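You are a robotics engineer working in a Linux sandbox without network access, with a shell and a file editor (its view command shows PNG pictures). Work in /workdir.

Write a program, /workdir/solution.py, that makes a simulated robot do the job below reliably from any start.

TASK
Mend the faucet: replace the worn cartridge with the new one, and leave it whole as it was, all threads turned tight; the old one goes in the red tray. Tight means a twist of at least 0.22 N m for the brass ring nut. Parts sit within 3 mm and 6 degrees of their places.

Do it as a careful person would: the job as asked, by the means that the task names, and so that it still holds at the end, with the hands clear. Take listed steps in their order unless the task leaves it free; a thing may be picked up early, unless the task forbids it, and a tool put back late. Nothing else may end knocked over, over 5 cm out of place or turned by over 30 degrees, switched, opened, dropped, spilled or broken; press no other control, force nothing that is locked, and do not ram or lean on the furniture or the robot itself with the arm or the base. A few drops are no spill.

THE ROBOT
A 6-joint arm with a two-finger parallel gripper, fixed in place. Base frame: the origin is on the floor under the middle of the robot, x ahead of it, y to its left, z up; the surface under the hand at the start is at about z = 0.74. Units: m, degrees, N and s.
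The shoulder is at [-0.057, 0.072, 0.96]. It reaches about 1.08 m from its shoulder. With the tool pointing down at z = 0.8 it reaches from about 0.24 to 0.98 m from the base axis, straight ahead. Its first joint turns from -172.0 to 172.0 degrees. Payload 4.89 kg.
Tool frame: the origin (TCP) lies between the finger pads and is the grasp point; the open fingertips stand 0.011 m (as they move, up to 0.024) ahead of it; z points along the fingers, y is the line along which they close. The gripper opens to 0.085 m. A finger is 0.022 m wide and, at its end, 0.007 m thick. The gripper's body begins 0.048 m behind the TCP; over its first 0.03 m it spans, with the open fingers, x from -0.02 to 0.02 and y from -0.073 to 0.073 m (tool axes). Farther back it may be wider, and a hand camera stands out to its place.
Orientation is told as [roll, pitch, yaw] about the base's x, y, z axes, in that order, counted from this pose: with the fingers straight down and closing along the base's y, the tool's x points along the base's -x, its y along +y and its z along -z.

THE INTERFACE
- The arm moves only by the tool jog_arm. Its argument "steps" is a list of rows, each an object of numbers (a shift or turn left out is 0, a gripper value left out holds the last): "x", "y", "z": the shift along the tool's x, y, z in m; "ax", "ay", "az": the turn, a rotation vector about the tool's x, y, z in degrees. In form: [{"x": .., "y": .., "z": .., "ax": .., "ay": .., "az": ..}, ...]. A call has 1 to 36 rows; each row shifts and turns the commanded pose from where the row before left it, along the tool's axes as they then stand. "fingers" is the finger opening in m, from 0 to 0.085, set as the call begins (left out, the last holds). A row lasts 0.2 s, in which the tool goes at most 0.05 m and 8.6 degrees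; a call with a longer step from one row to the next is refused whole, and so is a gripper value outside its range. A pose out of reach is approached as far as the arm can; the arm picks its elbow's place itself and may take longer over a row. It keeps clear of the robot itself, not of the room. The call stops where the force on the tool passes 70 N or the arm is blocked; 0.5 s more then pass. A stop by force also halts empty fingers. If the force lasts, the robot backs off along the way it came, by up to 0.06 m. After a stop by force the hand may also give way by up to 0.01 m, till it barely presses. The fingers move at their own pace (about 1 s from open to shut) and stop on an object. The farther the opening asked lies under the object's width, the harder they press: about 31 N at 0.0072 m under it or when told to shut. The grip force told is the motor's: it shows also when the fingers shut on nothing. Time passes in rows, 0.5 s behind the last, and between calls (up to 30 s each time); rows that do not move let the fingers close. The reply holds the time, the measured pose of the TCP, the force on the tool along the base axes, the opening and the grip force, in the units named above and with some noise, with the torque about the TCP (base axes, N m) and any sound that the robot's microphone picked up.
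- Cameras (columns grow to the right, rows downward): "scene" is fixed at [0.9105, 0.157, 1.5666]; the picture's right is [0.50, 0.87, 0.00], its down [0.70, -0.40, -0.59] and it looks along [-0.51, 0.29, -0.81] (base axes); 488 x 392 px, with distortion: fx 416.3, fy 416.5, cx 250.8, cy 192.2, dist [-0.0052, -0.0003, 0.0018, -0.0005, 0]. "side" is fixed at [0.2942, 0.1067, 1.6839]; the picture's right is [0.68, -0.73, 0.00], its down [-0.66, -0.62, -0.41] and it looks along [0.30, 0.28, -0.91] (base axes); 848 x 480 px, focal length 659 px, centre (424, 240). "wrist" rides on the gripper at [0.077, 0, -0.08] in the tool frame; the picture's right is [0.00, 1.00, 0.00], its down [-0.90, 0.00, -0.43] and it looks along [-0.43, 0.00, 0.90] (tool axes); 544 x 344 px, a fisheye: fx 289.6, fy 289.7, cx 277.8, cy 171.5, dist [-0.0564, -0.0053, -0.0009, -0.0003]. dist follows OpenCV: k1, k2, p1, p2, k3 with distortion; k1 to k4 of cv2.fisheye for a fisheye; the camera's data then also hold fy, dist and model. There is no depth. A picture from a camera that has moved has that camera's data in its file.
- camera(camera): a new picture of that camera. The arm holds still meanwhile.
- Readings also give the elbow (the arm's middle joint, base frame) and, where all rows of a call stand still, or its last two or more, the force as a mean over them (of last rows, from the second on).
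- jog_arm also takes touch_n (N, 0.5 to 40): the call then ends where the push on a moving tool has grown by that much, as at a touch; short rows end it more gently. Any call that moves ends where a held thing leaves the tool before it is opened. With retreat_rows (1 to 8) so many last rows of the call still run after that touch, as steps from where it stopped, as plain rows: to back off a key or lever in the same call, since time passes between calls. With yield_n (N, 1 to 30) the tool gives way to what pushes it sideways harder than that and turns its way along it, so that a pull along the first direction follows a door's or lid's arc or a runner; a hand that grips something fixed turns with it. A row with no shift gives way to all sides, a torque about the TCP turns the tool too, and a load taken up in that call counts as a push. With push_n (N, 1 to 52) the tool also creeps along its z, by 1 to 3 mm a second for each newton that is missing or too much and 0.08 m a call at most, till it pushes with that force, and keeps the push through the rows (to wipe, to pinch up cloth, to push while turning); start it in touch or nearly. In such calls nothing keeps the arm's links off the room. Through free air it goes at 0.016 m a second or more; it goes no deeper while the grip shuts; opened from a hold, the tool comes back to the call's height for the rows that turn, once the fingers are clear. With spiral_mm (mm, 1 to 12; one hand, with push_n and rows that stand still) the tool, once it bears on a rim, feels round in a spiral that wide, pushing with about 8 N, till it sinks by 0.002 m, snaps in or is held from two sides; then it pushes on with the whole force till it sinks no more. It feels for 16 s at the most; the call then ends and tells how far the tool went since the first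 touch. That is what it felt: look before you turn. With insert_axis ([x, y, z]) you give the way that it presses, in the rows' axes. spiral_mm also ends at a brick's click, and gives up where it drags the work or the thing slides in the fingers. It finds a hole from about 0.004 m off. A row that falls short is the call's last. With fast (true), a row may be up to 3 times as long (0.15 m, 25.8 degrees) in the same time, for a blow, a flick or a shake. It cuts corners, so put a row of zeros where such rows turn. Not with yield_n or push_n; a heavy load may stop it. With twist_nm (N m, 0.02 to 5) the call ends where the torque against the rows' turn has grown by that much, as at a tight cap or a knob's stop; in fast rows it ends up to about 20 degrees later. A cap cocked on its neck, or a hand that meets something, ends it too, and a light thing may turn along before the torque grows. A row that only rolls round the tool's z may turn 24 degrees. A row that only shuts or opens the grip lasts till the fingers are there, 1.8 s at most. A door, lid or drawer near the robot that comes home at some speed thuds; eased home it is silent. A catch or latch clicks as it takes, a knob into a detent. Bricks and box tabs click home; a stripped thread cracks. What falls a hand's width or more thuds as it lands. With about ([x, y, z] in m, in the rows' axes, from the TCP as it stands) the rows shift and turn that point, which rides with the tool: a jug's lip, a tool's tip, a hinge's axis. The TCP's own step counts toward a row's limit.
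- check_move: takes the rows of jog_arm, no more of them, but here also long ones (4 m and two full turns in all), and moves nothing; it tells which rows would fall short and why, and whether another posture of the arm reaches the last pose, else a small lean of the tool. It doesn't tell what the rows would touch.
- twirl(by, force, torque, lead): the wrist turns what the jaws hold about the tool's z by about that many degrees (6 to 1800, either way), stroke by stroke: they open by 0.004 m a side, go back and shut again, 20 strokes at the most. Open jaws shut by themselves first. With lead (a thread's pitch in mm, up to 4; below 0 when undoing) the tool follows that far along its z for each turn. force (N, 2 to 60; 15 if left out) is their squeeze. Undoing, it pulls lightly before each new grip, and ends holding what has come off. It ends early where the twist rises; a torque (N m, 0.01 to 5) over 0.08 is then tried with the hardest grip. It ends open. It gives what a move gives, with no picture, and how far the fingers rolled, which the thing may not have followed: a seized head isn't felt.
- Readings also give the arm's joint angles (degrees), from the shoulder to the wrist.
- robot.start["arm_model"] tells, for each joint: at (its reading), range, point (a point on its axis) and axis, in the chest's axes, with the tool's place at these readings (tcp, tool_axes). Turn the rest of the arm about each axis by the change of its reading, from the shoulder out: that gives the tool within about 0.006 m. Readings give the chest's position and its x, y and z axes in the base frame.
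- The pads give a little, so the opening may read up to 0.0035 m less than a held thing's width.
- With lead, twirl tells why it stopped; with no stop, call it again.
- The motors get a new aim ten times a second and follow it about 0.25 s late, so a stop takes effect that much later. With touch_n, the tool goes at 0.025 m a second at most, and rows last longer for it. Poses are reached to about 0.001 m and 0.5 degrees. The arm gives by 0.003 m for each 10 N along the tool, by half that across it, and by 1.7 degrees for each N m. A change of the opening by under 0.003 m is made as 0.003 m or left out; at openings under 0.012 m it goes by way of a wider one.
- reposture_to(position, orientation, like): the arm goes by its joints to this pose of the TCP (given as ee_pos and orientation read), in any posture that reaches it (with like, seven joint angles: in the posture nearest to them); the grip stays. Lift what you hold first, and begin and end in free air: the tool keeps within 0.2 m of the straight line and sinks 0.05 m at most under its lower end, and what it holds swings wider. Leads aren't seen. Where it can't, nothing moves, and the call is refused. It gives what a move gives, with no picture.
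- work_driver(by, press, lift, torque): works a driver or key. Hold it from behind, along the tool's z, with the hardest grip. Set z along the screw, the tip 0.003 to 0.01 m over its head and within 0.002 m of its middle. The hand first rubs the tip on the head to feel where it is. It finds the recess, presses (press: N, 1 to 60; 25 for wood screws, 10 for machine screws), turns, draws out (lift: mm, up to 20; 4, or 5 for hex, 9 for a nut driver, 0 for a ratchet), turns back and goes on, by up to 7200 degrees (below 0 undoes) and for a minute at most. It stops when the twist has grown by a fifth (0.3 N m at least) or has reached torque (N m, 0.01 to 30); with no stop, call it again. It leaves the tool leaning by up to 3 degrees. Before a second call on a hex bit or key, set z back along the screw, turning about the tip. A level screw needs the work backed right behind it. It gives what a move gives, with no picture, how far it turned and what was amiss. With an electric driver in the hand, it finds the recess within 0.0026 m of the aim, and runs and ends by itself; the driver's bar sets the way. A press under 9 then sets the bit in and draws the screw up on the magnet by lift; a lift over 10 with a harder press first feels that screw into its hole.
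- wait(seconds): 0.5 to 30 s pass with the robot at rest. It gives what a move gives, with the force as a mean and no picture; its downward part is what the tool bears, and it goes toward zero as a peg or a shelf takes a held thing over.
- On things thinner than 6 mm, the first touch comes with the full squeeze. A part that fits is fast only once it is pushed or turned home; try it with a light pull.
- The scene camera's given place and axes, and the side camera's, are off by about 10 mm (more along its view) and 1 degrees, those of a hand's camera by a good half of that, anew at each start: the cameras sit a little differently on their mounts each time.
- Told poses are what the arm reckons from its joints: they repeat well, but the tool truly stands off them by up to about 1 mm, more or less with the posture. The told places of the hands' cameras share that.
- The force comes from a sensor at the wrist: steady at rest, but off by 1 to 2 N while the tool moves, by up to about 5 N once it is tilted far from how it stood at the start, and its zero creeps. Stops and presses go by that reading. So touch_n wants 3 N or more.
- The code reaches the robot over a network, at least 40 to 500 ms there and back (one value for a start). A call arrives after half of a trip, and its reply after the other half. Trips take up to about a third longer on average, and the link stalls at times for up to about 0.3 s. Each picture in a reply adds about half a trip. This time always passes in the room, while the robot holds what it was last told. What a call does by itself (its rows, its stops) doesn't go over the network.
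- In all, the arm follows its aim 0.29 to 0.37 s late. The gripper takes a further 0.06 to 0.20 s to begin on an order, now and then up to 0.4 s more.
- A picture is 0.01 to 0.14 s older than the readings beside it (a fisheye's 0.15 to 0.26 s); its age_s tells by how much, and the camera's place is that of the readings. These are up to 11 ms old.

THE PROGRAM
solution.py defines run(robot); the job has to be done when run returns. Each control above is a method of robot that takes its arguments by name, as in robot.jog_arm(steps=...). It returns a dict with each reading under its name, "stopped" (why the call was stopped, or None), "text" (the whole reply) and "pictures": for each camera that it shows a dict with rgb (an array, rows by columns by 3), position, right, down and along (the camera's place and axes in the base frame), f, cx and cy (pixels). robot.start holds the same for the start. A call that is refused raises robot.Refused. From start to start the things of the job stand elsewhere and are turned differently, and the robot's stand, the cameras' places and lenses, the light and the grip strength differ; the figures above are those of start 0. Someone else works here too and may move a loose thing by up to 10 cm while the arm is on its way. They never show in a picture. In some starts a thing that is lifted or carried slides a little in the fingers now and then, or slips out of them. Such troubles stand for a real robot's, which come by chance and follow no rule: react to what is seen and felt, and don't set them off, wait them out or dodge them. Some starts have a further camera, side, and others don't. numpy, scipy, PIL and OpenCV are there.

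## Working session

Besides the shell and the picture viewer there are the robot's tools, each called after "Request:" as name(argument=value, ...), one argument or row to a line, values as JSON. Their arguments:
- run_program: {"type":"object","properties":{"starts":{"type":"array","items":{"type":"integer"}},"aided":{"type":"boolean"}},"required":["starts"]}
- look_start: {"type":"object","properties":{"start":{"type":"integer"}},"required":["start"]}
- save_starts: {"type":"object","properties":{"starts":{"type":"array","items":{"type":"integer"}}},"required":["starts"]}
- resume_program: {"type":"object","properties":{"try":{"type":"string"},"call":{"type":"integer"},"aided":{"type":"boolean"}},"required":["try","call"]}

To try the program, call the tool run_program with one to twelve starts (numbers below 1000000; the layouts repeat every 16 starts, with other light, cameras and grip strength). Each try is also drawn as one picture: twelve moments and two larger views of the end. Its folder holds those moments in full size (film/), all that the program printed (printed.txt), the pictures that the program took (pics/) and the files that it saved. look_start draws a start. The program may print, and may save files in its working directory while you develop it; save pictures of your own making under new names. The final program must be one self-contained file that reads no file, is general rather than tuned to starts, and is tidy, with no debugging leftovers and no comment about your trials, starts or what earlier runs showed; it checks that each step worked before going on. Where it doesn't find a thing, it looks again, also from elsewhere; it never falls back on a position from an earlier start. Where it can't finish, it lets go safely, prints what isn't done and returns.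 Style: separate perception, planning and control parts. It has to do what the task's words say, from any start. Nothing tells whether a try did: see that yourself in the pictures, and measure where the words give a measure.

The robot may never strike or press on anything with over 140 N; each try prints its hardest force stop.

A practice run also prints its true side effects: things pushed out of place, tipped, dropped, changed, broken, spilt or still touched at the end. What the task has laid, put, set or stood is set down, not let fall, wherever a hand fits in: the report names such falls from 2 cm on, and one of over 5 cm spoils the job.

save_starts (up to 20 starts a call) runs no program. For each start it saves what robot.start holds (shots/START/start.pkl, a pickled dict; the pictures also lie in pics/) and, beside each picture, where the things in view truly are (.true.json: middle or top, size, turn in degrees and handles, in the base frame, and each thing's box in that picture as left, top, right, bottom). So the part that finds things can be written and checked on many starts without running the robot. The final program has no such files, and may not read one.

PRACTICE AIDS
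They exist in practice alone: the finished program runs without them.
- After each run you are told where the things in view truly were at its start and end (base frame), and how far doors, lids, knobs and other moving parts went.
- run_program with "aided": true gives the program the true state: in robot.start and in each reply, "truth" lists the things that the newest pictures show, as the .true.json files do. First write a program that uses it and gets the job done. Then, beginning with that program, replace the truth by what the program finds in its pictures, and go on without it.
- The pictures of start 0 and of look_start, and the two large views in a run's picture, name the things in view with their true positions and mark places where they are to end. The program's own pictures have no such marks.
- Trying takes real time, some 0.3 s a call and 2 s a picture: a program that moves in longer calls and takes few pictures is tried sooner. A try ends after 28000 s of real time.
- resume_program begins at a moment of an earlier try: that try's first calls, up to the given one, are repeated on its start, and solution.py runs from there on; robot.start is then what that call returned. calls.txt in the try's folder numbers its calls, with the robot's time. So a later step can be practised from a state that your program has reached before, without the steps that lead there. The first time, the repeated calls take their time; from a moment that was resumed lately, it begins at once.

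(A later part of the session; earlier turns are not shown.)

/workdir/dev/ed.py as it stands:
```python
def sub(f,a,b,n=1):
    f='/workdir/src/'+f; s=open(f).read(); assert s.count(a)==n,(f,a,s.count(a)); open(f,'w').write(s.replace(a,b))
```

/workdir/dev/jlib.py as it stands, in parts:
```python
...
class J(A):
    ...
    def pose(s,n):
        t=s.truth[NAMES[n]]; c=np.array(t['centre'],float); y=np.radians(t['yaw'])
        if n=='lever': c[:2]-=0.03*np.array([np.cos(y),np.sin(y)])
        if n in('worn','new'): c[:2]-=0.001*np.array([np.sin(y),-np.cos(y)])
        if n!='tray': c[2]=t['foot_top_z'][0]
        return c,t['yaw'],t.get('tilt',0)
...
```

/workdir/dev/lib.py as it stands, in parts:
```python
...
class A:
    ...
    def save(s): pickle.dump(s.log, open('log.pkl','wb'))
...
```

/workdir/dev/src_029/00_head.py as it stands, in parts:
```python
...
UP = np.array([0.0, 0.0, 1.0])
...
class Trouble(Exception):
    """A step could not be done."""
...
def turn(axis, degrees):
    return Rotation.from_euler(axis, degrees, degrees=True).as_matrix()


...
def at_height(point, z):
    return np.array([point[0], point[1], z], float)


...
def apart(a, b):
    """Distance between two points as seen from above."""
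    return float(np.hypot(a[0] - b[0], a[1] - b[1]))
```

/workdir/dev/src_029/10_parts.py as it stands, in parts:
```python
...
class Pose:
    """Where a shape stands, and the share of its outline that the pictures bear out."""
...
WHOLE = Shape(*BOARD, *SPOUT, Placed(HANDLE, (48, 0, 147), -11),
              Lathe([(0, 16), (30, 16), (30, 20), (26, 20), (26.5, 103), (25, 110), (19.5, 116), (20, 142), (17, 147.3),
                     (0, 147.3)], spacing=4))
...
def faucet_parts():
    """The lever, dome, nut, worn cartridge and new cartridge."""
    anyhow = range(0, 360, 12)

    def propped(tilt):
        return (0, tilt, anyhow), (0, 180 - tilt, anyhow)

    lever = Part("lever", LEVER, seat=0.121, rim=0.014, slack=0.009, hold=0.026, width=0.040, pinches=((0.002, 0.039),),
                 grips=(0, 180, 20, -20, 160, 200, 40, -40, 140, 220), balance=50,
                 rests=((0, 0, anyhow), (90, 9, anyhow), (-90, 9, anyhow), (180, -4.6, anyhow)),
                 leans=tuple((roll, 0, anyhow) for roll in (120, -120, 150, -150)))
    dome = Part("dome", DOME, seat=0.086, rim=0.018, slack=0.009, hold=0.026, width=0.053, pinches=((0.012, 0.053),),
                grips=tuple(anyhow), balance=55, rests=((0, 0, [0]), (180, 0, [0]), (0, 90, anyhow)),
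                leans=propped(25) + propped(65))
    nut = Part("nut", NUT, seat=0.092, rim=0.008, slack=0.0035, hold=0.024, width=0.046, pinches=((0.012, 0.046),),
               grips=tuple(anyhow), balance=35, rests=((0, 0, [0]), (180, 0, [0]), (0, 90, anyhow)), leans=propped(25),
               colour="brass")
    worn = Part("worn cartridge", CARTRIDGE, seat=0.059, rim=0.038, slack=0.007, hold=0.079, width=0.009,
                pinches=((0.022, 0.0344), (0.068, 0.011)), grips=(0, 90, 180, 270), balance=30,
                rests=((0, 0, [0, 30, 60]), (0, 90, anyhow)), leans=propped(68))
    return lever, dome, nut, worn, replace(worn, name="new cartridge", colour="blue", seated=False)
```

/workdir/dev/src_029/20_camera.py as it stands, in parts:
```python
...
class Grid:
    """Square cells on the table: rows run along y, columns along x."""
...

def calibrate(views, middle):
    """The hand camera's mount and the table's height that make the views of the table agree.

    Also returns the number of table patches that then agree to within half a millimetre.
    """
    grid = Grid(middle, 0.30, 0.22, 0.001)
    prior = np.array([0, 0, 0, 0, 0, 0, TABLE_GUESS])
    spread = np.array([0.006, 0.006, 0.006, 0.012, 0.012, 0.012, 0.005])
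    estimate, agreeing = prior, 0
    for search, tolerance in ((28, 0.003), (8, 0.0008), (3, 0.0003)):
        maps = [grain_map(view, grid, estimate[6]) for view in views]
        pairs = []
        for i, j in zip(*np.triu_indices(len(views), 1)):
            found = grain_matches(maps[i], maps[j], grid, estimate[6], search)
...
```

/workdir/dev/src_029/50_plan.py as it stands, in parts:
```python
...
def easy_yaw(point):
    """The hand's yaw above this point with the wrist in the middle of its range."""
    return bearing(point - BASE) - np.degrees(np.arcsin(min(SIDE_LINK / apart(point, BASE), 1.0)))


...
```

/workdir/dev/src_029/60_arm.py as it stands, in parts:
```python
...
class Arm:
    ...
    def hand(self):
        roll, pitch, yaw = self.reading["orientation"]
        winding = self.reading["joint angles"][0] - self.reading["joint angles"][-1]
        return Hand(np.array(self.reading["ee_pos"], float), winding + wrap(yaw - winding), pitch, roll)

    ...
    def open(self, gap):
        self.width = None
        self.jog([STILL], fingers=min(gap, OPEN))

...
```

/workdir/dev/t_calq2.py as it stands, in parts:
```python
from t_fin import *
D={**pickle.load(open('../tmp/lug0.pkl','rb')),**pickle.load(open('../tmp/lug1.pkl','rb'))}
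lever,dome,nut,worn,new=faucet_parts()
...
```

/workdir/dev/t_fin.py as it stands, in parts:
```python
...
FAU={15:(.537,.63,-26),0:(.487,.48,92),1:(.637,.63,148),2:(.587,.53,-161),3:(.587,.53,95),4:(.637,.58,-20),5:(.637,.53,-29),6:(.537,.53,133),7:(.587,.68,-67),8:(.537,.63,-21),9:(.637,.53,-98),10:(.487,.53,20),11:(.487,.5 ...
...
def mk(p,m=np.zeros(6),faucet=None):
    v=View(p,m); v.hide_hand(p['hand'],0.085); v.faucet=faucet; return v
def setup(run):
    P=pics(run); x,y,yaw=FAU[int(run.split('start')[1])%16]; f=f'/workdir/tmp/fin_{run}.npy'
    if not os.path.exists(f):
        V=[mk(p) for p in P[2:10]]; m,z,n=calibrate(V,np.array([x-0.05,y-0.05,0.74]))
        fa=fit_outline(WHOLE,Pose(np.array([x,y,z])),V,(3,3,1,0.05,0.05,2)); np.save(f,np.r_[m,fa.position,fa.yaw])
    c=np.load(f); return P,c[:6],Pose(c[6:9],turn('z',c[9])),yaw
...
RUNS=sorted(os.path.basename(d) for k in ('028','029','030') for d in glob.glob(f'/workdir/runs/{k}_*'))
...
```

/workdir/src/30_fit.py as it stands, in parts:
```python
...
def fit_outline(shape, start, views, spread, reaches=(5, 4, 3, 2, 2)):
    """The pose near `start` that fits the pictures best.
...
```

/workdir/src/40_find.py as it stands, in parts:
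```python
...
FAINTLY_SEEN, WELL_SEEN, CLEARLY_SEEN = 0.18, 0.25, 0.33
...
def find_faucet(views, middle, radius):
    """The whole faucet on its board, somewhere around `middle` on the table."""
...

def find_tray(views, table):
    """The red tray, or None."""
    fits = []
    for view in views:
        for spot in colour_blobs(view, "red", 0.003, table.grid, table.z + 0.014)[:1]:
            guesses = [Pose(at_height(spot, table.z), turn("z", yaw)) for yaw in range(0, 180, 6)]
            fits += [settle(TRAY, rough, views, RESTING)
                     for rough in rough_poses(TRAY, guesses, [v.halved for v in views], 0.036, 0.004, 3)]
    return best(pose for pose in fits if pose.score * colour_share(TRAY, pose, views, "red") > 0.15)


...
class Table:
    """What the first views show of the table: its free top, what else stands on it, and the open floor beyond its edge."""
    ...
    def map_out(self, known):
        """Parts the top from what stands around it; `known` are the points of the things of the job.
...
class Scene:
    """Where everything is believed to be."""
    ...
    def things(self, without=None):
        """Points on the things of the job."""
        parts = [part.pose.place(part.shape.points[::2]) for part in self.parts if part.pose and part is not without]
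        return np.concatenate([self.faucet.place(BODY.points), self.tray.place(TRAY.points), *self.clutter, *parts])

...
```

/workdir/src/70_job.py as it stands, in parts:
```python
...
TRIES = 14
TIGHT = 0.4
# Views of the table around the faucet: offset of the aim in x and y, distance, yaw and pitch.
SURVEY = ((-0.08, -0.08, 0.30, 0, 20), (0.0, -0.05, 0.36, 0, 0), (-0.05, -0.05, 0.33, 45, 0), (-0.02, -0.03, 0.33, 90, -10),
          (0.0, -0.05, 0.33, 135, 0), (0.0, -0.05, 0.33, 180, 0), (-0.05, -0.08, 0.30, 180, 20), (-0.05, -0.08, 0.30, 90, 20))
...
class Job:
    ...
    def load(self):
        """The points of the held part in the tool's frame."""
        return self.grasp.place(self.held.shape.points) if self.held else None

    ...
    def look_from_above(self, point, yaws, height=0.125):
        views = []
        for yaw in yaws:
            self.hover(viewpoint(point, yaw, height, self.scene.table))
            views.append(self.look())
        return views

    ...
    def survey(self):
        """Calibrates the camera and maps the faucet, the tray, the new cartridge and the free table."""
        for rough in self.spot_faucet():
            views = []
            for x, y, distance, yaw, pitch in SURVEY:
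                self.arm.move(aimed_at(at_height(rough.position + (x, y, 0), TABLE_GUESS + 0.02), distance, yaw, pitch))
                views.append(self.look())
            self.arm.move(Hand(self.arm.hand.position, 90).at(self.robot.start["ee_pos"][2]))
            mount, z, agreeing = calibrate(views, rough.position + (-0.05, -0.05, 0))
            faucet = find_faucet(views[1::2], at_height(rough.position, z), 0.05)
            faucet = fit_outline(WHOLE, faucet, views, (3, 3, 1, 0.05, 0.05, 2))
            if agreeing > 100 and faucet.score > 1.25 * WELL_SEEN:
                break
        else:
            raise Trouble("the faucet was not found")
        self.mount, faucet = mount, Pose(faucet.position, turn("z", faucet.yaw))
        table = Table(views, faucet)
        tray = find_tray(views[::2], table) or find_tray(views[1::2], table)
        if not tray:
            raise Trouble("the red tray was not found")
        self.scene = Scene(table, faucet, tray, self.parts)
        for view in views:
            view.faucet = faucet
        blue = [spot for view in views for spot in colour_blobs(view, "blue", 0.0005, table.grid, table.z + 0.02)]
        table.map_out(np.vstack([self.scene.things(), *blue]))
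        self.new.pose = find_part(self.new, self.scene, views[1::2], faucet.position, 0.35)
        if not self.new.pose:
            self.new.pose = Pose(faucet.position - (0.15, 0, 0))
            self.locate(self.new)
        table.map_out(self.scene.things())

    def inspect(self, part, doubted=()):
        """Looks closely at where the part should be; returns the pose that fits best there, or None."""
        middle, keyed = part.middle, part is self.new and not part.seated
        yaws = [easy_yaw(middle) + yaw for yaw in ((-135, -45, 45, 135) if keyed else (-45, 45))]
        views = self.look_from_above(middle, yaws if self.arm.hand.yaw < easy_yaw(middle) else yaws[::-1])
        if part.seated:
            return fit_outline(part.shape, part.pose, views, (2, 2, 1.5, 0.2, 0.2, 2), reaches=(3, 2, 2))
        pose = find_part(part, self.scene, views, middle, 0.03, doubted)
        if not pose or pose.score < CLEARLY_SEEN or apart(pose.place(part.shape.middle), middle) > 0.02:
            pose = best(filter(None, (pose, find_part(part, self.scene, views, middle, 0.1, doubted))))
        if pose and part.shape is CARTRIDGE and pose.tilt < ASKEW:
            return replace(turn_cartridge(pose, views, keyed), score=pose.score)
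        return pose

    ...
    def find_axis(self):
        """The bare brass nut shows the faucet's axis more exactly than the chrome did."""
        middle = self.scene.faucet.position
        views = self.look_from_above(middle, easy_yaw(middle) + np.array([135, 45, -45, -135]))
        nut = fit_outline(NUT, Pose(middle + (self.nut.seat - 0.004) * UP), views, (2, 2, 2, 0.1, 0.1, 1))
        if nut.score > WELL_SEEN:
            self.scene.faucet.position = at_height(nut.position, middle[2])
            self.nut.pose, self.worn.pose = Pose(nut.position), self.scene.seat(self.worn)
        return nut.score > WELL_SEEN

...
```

```bash
cd /workdir/dev; python - <<'E'
from ed import sub
f='70_job.py'
sub(f,'''TIGHT = 0.4
''','''TIGHT = 0.4
AROUND = np.array([135, 45, -45, -135])
''')
sub(f,'''        """Calibrates the camera and maps the faucet, the tray, the new cartridge and the free table."""
''','''        """Finds the faucet, calibrates the camera and maps the table."""
''')
sub(f,'''            mount, z, agreeing = calibrate(views, rough.position + (-0.05, -0.05, 0))
            faucet = find_faucet(views[1::2], at_height(rough.position, z), 0.05)
            faucet = fit_outline(WHOLE, faucet, views, (3, 3, 1, 0.05, 0.05, 2))
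            if agreeing > 100 and faucet.score > 1.25 * WELL_SEEN:
                break
        else:
            raise Trouble("the faucet was not found")
        self.mount, faucet = mount, Pose(faucet.position, turn("z", faucet.yaw))
        table = Table(views, faucet)
''','''            mount, z, agreeing = calibrate(views, rough.position)
            faucet = fit_faucet(find_faucet(views[1::2], at_height(rough.position, z), 0.05), views)
            if agreeing > 100 and faucet.score > 1.25 * WELL_SEEN:
                self.mount = mount
                self.map_table(views, faucet)
                self.refine(views)
                return
        raise Trouble("the faucet was not found")

    def map_table(self, views, faucet):
        """Finds the tray, the new cartridge and the free table."""
        table = Table(views, faucet)
''')
sub(f,'''        table.map_out(self.scene.things())

''','''        table.map_out(self.scene.things())

    def refine(self, views):
        """Calibrates again with close views added, which tell a shift of the camera from a turn."""
        scene, middle = self.scene, self.new.middle
        close = self.look_from_above(middle, easy_yaw(middle) + AROUND)
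        self.mount, z, _ = calibrate(views + close, scene.faucet.position)
        faucet = fit_faucet(replace(scene.faucet, position=at_height(scene.faucet.position, z)), views)
        scene.table.z = faucet.position[2]
        self.scene = Scene(scene.table, faucet, scene.tray, self.parts)

''')
sub(f,'''        yaws = [easy_yaw(middle) + yaw for yaw in ((-135, -45, 45, 135) if keyed else (-45, 45))]
        views = self.look_from_above(middle, yaws if self.arm.hand.yaw < easy_yaw(middle) else yaws[::-1])
        if part.seated:
            return fit_outline(part.shape, part.pose, views, (2, 2, 1.5, 0.2, 0.2, 2), reaches=(3, 2, 2))
''','''        yaws = easy_yaw(middle) + (AROUND if keyed else AROUND[1:3])
        views = self.look_from_above(middle, yaws[::-1] if self.arm.hand.yaw < easy_yaw(middle) else yaws)
        if part.seated:
            return fit_seated(part, views)
''')
sub(f,"easy_yaw(middle) + np.array([135, 45, -45, -135])","easy_yaw(middle) + AROUND")
sub('20_camera.py','''def calibrate(views, middle):
    """The hand camera's mount and the table's height that make the views of the table agree.
''','''def calibrate(views, faucet):
    """The hand camera's mount and the table's height that make the views of the table around the faucet's place agree.
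''')
sub('20_camera.py','grid = Grid(middle, 0.30, 0.22, 0.001)','grid = Grid(faucet - (0.05, 0.05, 0), 0.30, 0.22, 0.001)')
sub('40_find.py','''def find_tray(views, table):''','''def fit_faucet(start, views):
    """The whole faucet's exact pose, standing level."""
    fit = fit_outline(WHOLE, start, views, (3, 3, 1, 0.05, 0.05, 2))
    return replace(fit, axes=turn("z", fit.yaw))


def fit_seated(part, views):
    """The pose of a part that should be in its seat; None if it might as well be stuck above it."""
    home, high = (fit_outline(part.shape, replace(part.pose, position=part.pose.position + rise * UP), views,
                              (2, 2, 1.5, 0.2, 0.2, 2), reaches=(3, 2, 2)) for rise in (0.0, 0.008))
    stuck = high.position[2] - home.position[2] > 0.006 and high.score > 0.9 * home.score
    return None if stuck else home


def find_tray(views, table):''')
sub('10_parts.py','rim=0.038, slack=0.007','rim=0.038, slack=0.004')
E
cat > t_ref.py <<'E'
from t_fin import *
D={**pickle.load(open('../tmp/lug0.pkl','rb')),**pickle.load(open('../tmp/lug1.pkl','rb'))}
lever,dome,nut,worn,new=faucet_parts()
for run in RUNS[int(sys.argv[1])::2]:
    P,m,fa,yaw=setup(run); i0,Q=D[run]; x,y,_=FAU[int(run.split('start')[1])%16]
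    V=[mk(q,m,fa) for q in P[2:10]+P[i0:i0+4]]; m2,z,k=calibrate(V,fa.position)
    f=fit_faucet(replace(fa,position=at_height(fa.position,z)),V[:8]); np.save(f'../tmp/fin2_{run}.npy',np.r_[m2,f.position,f.yaw])
    o=f"{run[4:]} old {(fa.position-(x,y,.74))*1000} new {(f.position-(x,y,.74))*1000} yaw {f.yaw:.1f} z {z*1000-740:.1f}"
    f.position=np.array([x+0.0003,y-0.0002,f.position[2]])
    pairs=[i for i in range(i0+4,len(P)-1) if all(apart(P[i+k]['hand'].position,fa.position)<0.006 for k in (0,1)) and P[i+1]['n']-P[i]['n']<4 and P[i]['n']-P[i-1]['n']>12]
    first=[i for i in range(10,i0) if all(apart(P[i+k]['hand'].position,fa.position)<0.006 for k in (0,1)) and P[i+1]['n']-P[i]['n']<4 and (i==10 or apart(P[i-1]['hand'].position,fa.position)>0.05)]
    for part,i in list(zip((new,nut,dome,lever),pairs))+list(zip((lever,dome,replace(nut,seat=0.088),worn),first)):
        V=[mk(p,m2,f) for p in P[i:i+2]]; seat=f.position+part.seat*UP
        F=[fit_outline(part.shape,Pose(seat+r*UP,f.axes),V,(2,2,1.5,0.2,0.2,2),reaches=(3,2,2)) for r in (0,0.008)]
        o+=f' |{part.name[:3]} {F[0].score:.2f} {F[1].score:.2f}@{(F[1].position-F[0].position)[2]*1000:.0f}'
    print(o,flush=True)
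E
(timeout 570 python t_ref.py 0 > ../tmp/a.txt 2>&1 &); timeout 570 python t_ref.py 1; sleep 20; cat ../tmp/a.txt
```

```text
start47 old [-0.84  0.    0.47] new [-0.86  0.23  0.16] yaw -0.2 z -0.0 |new 0.57 0.34@7 |nut 0.62 0.29@6 |dom 0.48 0.29@7 |lev 0.58 0.31@5 |lev 0.55 0.29@6 |dom 0.47 0.26@6 |nut 0.56 0.37@7 |wor 0.45 0.30@8
start49 old [ 0.95 -0.88  0.69] new [ 0.88 -0.79  0.63] yaw -0.2 z -0.4 |new 0.56 0.34@10 |nut 0.59 0.23@7 |dom 0.43 0.30@8 |lev 0.57 0.23@9 |lev 0.59 0.24@8 |dom 0.48 0.32@8 |nut 0.53 0.31@8 |wor 0.43 0.31@8
start51 old [-0.09  0.22 -0.43] new [-0.12  0.32 -0.44] yaw -0.2 z -1.0 |new 0.54 0.34@6 |nut 0.57 0.36@5 |dom 0.52 0.31@7 |lev 0.54 0.35@4 |lev 0.53 0.26@7 |dom 0.51 0.27@8 |nut 0.53 0.30@8 |wor 0.43 0.29@7
start53 old [0.59 0.06 0.24] new [0.52 0.19 0.01] yaw -0.0 z -0.9 |new 0.55 0.34@8 |nut 0.60 0.30@6 |dom 0.48 0.34@7 |lev 0.58 0.28@6 |lev 0.57 0.27@7 |dom 0.48 0.30@7 |nut 0.52 0.28@7 |wor 0.45 0.32@6
start55 old [-0.29 -0.36  0.3 ] new [-0.27 -0.39  0.35] yaw -0.1 z -0.1 |new 0.54 0.43@5 |nut 0.64 0.40@4 |dom 0.47 0.33@6 |lev 0.57 0.33@5 |lev 0.62 0.26@8 |dom 0.49 0.32@6 |nut 0.53 0.33@7 |wor 0.42 0.31@6
start57 old [ 0.23 -0.32  0.77] new [ 0.28 -0.1   0.38] yaw -0.3 z -0.1 |new 0.54 0.41@5 |nut 0.62 0.33@6 |dom 0.50 0.28@8 |lev 0.56 0.36@4 |lev 0.57 0.28@8 |dom 0.51 0.28@9 |nut 0.54 0.28@8 |wor 0.42 0.30@6
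start59 old [-1.58 -0.64  0.66] new [-1.69 -0.53  0.59] yaw 0.0 z 0.2 |new 0.48 0.27@9 |nut 0.59 0.21@9 |dom 0.50 0.22@7 |lev 0.55 0.25@7 |lev 0.55 0.24@8 |dom 0.51 0.22@8 |nut 0.53 0.32@7 |wor 0.39 0.22@9
start61 old [-0.84 -0.07 -0.02] new [-0.82 -0.09  0.09] yaw -0.0 z -0.7 |new 0.49 0.29@10 |nut 0.59 0.26@6 |dom 0.43 0.29@8 |lev 0.54 0.31@6 |lev 0.55 0.21@9 |dom 0.42 0.27@8 |nut 0.51 0.32@7 |wor 0.35 0.22@9
start63 old [0.09 1.49 0.17] new [0.03 1.5  0.19] yaw -0.1 z -0.1 |new 0.56 0.40@5 |nut 0.56 0.35@6 |dom 0.53 0.28@7 |lev 0.59 0.37@6 |lev 0.54 0.34@6 |dom 0.54 0.31@7 |nut 0.50 0.32@8 |wor 0.49 0.36@6
start65 old [-0.37  0.53  0.57] new [-0.3   0.51  0.68] yaw -0.1 z -0.1 |new 0.52 0.34@7 |nut 0.63 0.37@4 |dom 0.45 0.33@7 |lev 0.61 0.32@5 |lev 0.61 0.31@5 |dom 0.44 0.32@7 |nut 0.54 0.32@8 |wor 0.39 0.30@7
start67 old [-0.52  0.58  0.39] new [-0.56  0.5   0.68] yaw -0.1 z -0.9 |new 0.43 0.25@10 |nut 0.57 0.22@7 |dom 0.46 0.25@8 |lev 0.47 0.21@7 |lev 0.50 0.24@6 |dom 0.44 0.23@9 |nut 0.50 0.31@7 |wor 0.32 0.25@8
start69 old [-0.55  0.38  0.98] new [-0.65  0.45  0.9 ] yaw -0.2 z 0.1 |new 0.50 0.35@6 |nut 0.62 0.30@5 |dom 0.47 0.28@9 |lev 0.55 0.34@5 |lev 0.55 0.31@5 |dom 0.48 0.26@9 |nut 0.55 0.31@7 |wor 0.38 0.28@8
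start46 old [-0.81 -0.1   1.28] new [-0.78  0.02  1.17] yaw -0.1 z 0.2 |new 0.56 0.33@10 |nut 0.64 0.22@9 |dom 0.50 0.28@9 |lev 0.60 0.37@5 |lev 0.60 0.26@8 |dom 0.49 0.28@8 |nut 0.54 0.30@8 |wor 0.43 0.28@8
start48 old [-0.24 -0.18  0.63] new [-0.42 -0.14  0.32] yaw -0.1 z -0.7 |new 0.54 0.32@10 |nut 0.61 0.32@5 |dom 0.46 0.30@7 |lev 0.57 0.26@8 |lev 0.58 0.27@8 |dom 0.48 0.29@7 |nut 0.54 0.31@7 |wor 0.39 0.28@8
start50 old [ 0.39 -0.9   0.32] new [ 0.31 -0.94  0.48] yaw -0.2 z -0.1 |new 0.54 0.32@8 |nut 0.63 0.37@4 |dom 0.42 0.29@8 |lev 0.58 0.29@6 |lev 0.55 0.27@7 |dom 0.45 0.33@6 |nut 0.54 0.30@8 |wor 0.39 0.27@8
start52 old [-0.89  0.23 -0.82] new [-0.85 -0.01 -0.45] yaw -0.5 z -0.2 |new 0.54 0.42@5 |nut 0.53 0.36@5 |dom 0.56 0.31@7 |lev 0.57 0.36@4 |lev 0.56 0.34@5 |dom 0.55 0.29@7 |nut 0.49 0.31@8 |wor 0.48 0.31@8
start54 old [-0.76 -0.59 -0.06] new [-0.64 -0.56 -0.06] yaw 0.0 z -0.3 |new 0.52 0.30@9 |nut 0.59 0.34@5 |dom 0.46 0.29@8 |lev 0.58 0.25@7 |lev 0.57 0.23@8 |dom 0.48 0.28@8 |nut 0.52 0.32@7 |wor 0.41 0.27@7
start56 old [-0.26 -0.59  0.59] new [-0.38 -0.43  0.49] yaw -0.2 z -0.5 |new 0.53 0.33@9 |nut 0.65 0.20@7 |dom 0.49 0.31@7 |lev 0.65 0.28@6 |lev 0.63 0.19@9 |dom 0.49 0.30@7 |nut 0.55 0.34@8 |wor 0.41 0.27@10
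start58 old [-0.48  0.85  0.41] new [-0.43  0.89  0.34] yaw -0.2 z -0.3 |new 0.50 0.32@8 |nut 0.61 0.36@4 |dom 0.45 0.26@8 |lev 0.59 0.20@8 |lev 0.52 0.32@5 |dom 0.44 0.27@9 |nut 0.51 0.32@7 |wor 0.39 0.27@8
start60 old [-1.09  0.11  0.24] new [-1.11  0.05  0.46] yaw 0.1 z 0.1 |new 0.50 0.28@9 |nut 0.58 0.20@8 |dom 0.53 0.33@6 |lev 0.57 0.35@4 |lev 0.55 0.32@5 |dom 0.52 0.30@6 |nut 0.51 0.31@8 |wor 0.40 0.29@8
start62 old [-1.   -0.87  0.81] new [-1.11 -0.56  0.54] yaw -0.2 z -0.2 |new 0.25 0.34@7 |nut 0.50 0.26@6 |dom 0.39 0.28@7 |lev 0.51 0.23@8 |lev 0.52 0.25@7 |dom 0.40 0.28@6 |nut 0.52 0.30@7 |wor 0.34 0.27@8
start64 old [ 0.23  0.14 -0.92] new [ 0.19  0.13 -0.71] yaw -0.2 z -0.5 |new 0.54 0.45@4 |nut 0.57 0.35@5 |dom 0.55 0.35@6 |lev 0.56 0.43@3 |lev 0.62 0.38@5 |dom 0.52 0.35@7 |nut 0.47 0.33@7 |wor 0.51 0.41@4
start66 old [-0.59 -0.94 -0.15] new [-0.53 -0.9  -0.31] yaw -0.2 z -1.0 |new 0.49 0.31@9 |nut 0.58 0.31@5 |dom 0.50 0.25@7 |lev 0.55 0.24@7 |lev 0.55 0.23@8 |dom 0.49 0.31@8 |nut 0.54 0.30@8 |wor 0.41 0.26@10
start68 old [ 0.17 -0.33 -0.6 ] new [ 0.18 -0.32 -0.78] yaw -0.2 z -1.7 |new 0.46 0.29@10 |nut 0.61 0.36@4 |dom 0.50 0.27@7 |lev 0.56 0.24@8 |lev 0.55 0.24@8 |dom 0.49 0.28@8 |nut 0.54 0.32@8 |wor 0.38 0.26@9
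start70 old [-0.7  -0.49 -0.19] new [-0.55 -0.36 -0.59] yaw 0.0 z -1.1 |new 0.53 0.33@9 |nut 0.59 0.33@6 |dom 0.48 0.29@8 |lev 0.63 0.29@8 |lev 0.62 0.27@8 |dom 0.48 0.26@8 |nut 0.54 0.30@8 |wor 0.41 0.28@8
```

```bash
cd /workdir; ls; cat mk.sh; ls src; wc -l src/*; diff -r dev/src_029 src | head -400
```

```text
dev
mk.sh
pics
runs
shots
solution.py
src
start0
tmp
#!/bin/bash
cd /workdir
if [ "$1" = final ]; then cat src/*.py > solution.py; elif [ "$1" = drop ]; then cat src/*.py dev/tail.py dev/drop.py > solution.py; else cat src/*.py dev/tail.py > solution.py; fi
python -c "import ast;ast.parse(open('solution.py').read())" && python -c "import solution" && wc -l solution.py
00_head.py
10_parts.py
20_camera.py
30_fit.py
40_find.py
50_plan.py
60_arm.py
70_job.py
   59 src/00_head.py
  247 src/10_parts.py
  258 src/20_camera.py
   87 src/30_fit.py
  300 src/40_find.py
  270 src/50_plan.py
  125 src/60_arm.py
  419 src/70_job.py
 1765 total
diff -r dev/src_029/10_parts.py src/10_parts.py
244c244
<     worn = Part("worn cartridge", CARTRIDGE, seat=0.059, rim=0.038, slack=0.007, hold=0.079, width=0.009,
---
>     worn = Part("worn cartridge", CARTRIDGE, seat=0.059, rim=0.038, slack=0.004, hold=0.079, width=0.009,
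diff -r dev/src_029/20_camera.py src/20_camera.py
229,230c229,230
< def calibrate(views, middle):
<     """The hand camera's mount and the table's height that make the views of the table agree.
---
> def calibrate(views, faucet):
>     """The hand camera's mount and the table's height that make the views of the table around the faucet's place agree.
234c234
<     grid = Grid(middle, 0.30, 0.22, 0.001)
---
>     grid = Grid(faucet - (0.05, 0.05, 0), 0.30, 0.22, 0.001)
diff -r dev/src_029/40_find.py src/40_find.py
83a84,97
> def fit_faucet(start, views):
>     """The whole faucet's exact pose, standing level."""
>     fit = fit_outline(WHOLE, start, views, (3, 3, 1, 0.05, 0.05, 2))
>     return replace(fit, axes=turn("z", fit.yaw))
> 
> 
> def fit_seated(part, views):
>     """The pose of a part that should be in its seat; None if it might as well be stuck above it."""
>     home, high = (fit_outline(part.shape, replace(part.pose, position=part.pose.position + rise * UP), views,
>                               (2, 2, 1.5, 0.2, 0.2, 2), reaches=(3, 2, 2)) for rise in (0.0, 0.008))
>     stuck = high.position[2] - home.position[2] > 0.006 and high.score > 0.9 * home.score
>     return None if stuck else home
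> 
> 
95,96c109,110
< def turn_cartridge(pose, views):
<     """A standing cartridge's pose, with the yaw that its square stem and its lug show."""
---
> def lug_evidence(pose, views):
>     """How well the pictures show a cartridge's pale lug where this pose has it."""
100,102c114,125
<     pose = best(fit_outline(CARTRIDGE, pose.spun(yaw), views, RESTING, reaches=(3, 2, 2)) for yaw in range(0, 90, 11))
<     quarters = [fit_outline(CARTRIDGE, pose.spun(yaw), views, RESTING, reaches=(2, 2, 2)) for yaw in range(0, 360, 90)]
<     return max(quarters, key=lambda quarter: outline_score(CARTRIDGE, quarter, views, on_lug))
---
>     face = pose.place([[(x, -0.0185, z) for x in np.linspace(-0.003, 0.003, 7) for z in (0.033, 0.035, 0.037)]])
>     facing = min(views, key=lambda view: pose.local(view.position)[1] / apart(view.position, pose.position))
>     return outline_score(CARTRIDGE, pose, views, on_lug) * facing.sample(facing.rgb, face).min(-1).mean()
> 
> 
> def turn_cartridge(pose, views, keyed):
>     """A standing cartridge's pose, with the yaw that its square stem shows or, if it has to be `keyed`, its lug."""
>     if keyed:
>         starts = [max((pose.spun(yaw) for yaw in range(0, 360, 4)), key=lambda turned: lug_evidence(turned, views))]
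>     else:
>         starts = [pose.spun(yaw) for yaw in range(0, 90, 11)]
>     return best(fit_outline(CARTRIDGE, start, views, RESTING, reaches=(3, 2, 2)) for start in starts)
diff -r dev/src_029/70_job.py src/70_job.py
5a6
> AROUND = np.array([135, 45, -45, -135])
60c61
<         """Calibrates the camera and maps the faucet, the tray, the new cartridge and the free table."""
---
>         """Finds the faucet, calibrates the camera and maps the table."""
67,69c68,69
<             mount, z, agreeing = calibrate(views, rough.position + (-0.05, -0.05, 0))
<             faucet = find_faucet(views[1::2], at_height(rough.position, z), 0.05)
<             faucet = fit_outline(WHOLE, faucet, views, (3, 3, 1, 0.05, 0.05, 2))
---
>             mount, z, agreeing = calibrate(views, rough.position)
>             faucet = fit_faucet(find_faucet(views[1::2], at_height(rough.position, z), 0.05), views)
71,74c71,78
<                 break
<         else:
<             raise Trouble("the faucet was not found")
<         self.mount, faucet = mount, Pose(faucet.position, turn("z", faucet.yaw))
---
>                 self.mount = mount
>                 self.map_table(views, faucet)
>                 self.refine(views)
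>                 return
>         raise Trouble("the faucet was not found")
> 
>     def map_table(self, views, faucet):
>         """Finds the tray, the new cartridge and the free table."""
89a94,102
>     def refine(self, views):
>         """Calibrates again with close views added, which tell a shift of the camera from a turn."""
>         scene, middle = self.scene, self.new.middle
>         close = self.look_from_above(middle, easy_yaw(middle) + AROUND)
>         self.mount, z, _ = calibrate(views + close, scene.faucet.position)
>         faucet = fit_faucet(replace(scene.faucet, position=at_height(scene.faucet.position, z)), views)
>         scene.table.z = faucet.position[2]
>         self.scene = Scene(scene.table, faucet, scene.tray, self.parts)
> 
93,94c106,107
<         yaws = [easy_yaw(middle) + yaw for yaw in ((-135, -45, 45, 135) if keyed else (-45, 45))]
<         views = self.look_from_above(middle, yaws if self.arm.hand.yaw < easy_yaw(middle) else yaws[::-1])
---
>         yaws = easy_yaw(middle) + (AROUND if keyed else AROUND[1:3])
>         views = self.look_from_above(middle, yaws[::-1] if self.arm.hand.yaw < easy_yaw(middle) else yaws)
96c109
<             return fit_outline(part.shape, part.pose, views, (2, 2, 1.5, 0.2, 0.2, 2), reaches=(3, 2, 2))
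---
>             return fit_seated(part, views)
101c114
<             return replace(turn_cartridge(pose, views), score=pose.score)
---
>             return replace(turn_cartridge(pose, views, keyed), score=pose.score)
303c316
<         views = self.look_from_above(middle, easy_yaw(middle) + np.array([135, 45, -45, -135]))
---
>         views = self.look_from_above(middle, easy_yaw(middle) + AROUND)
```

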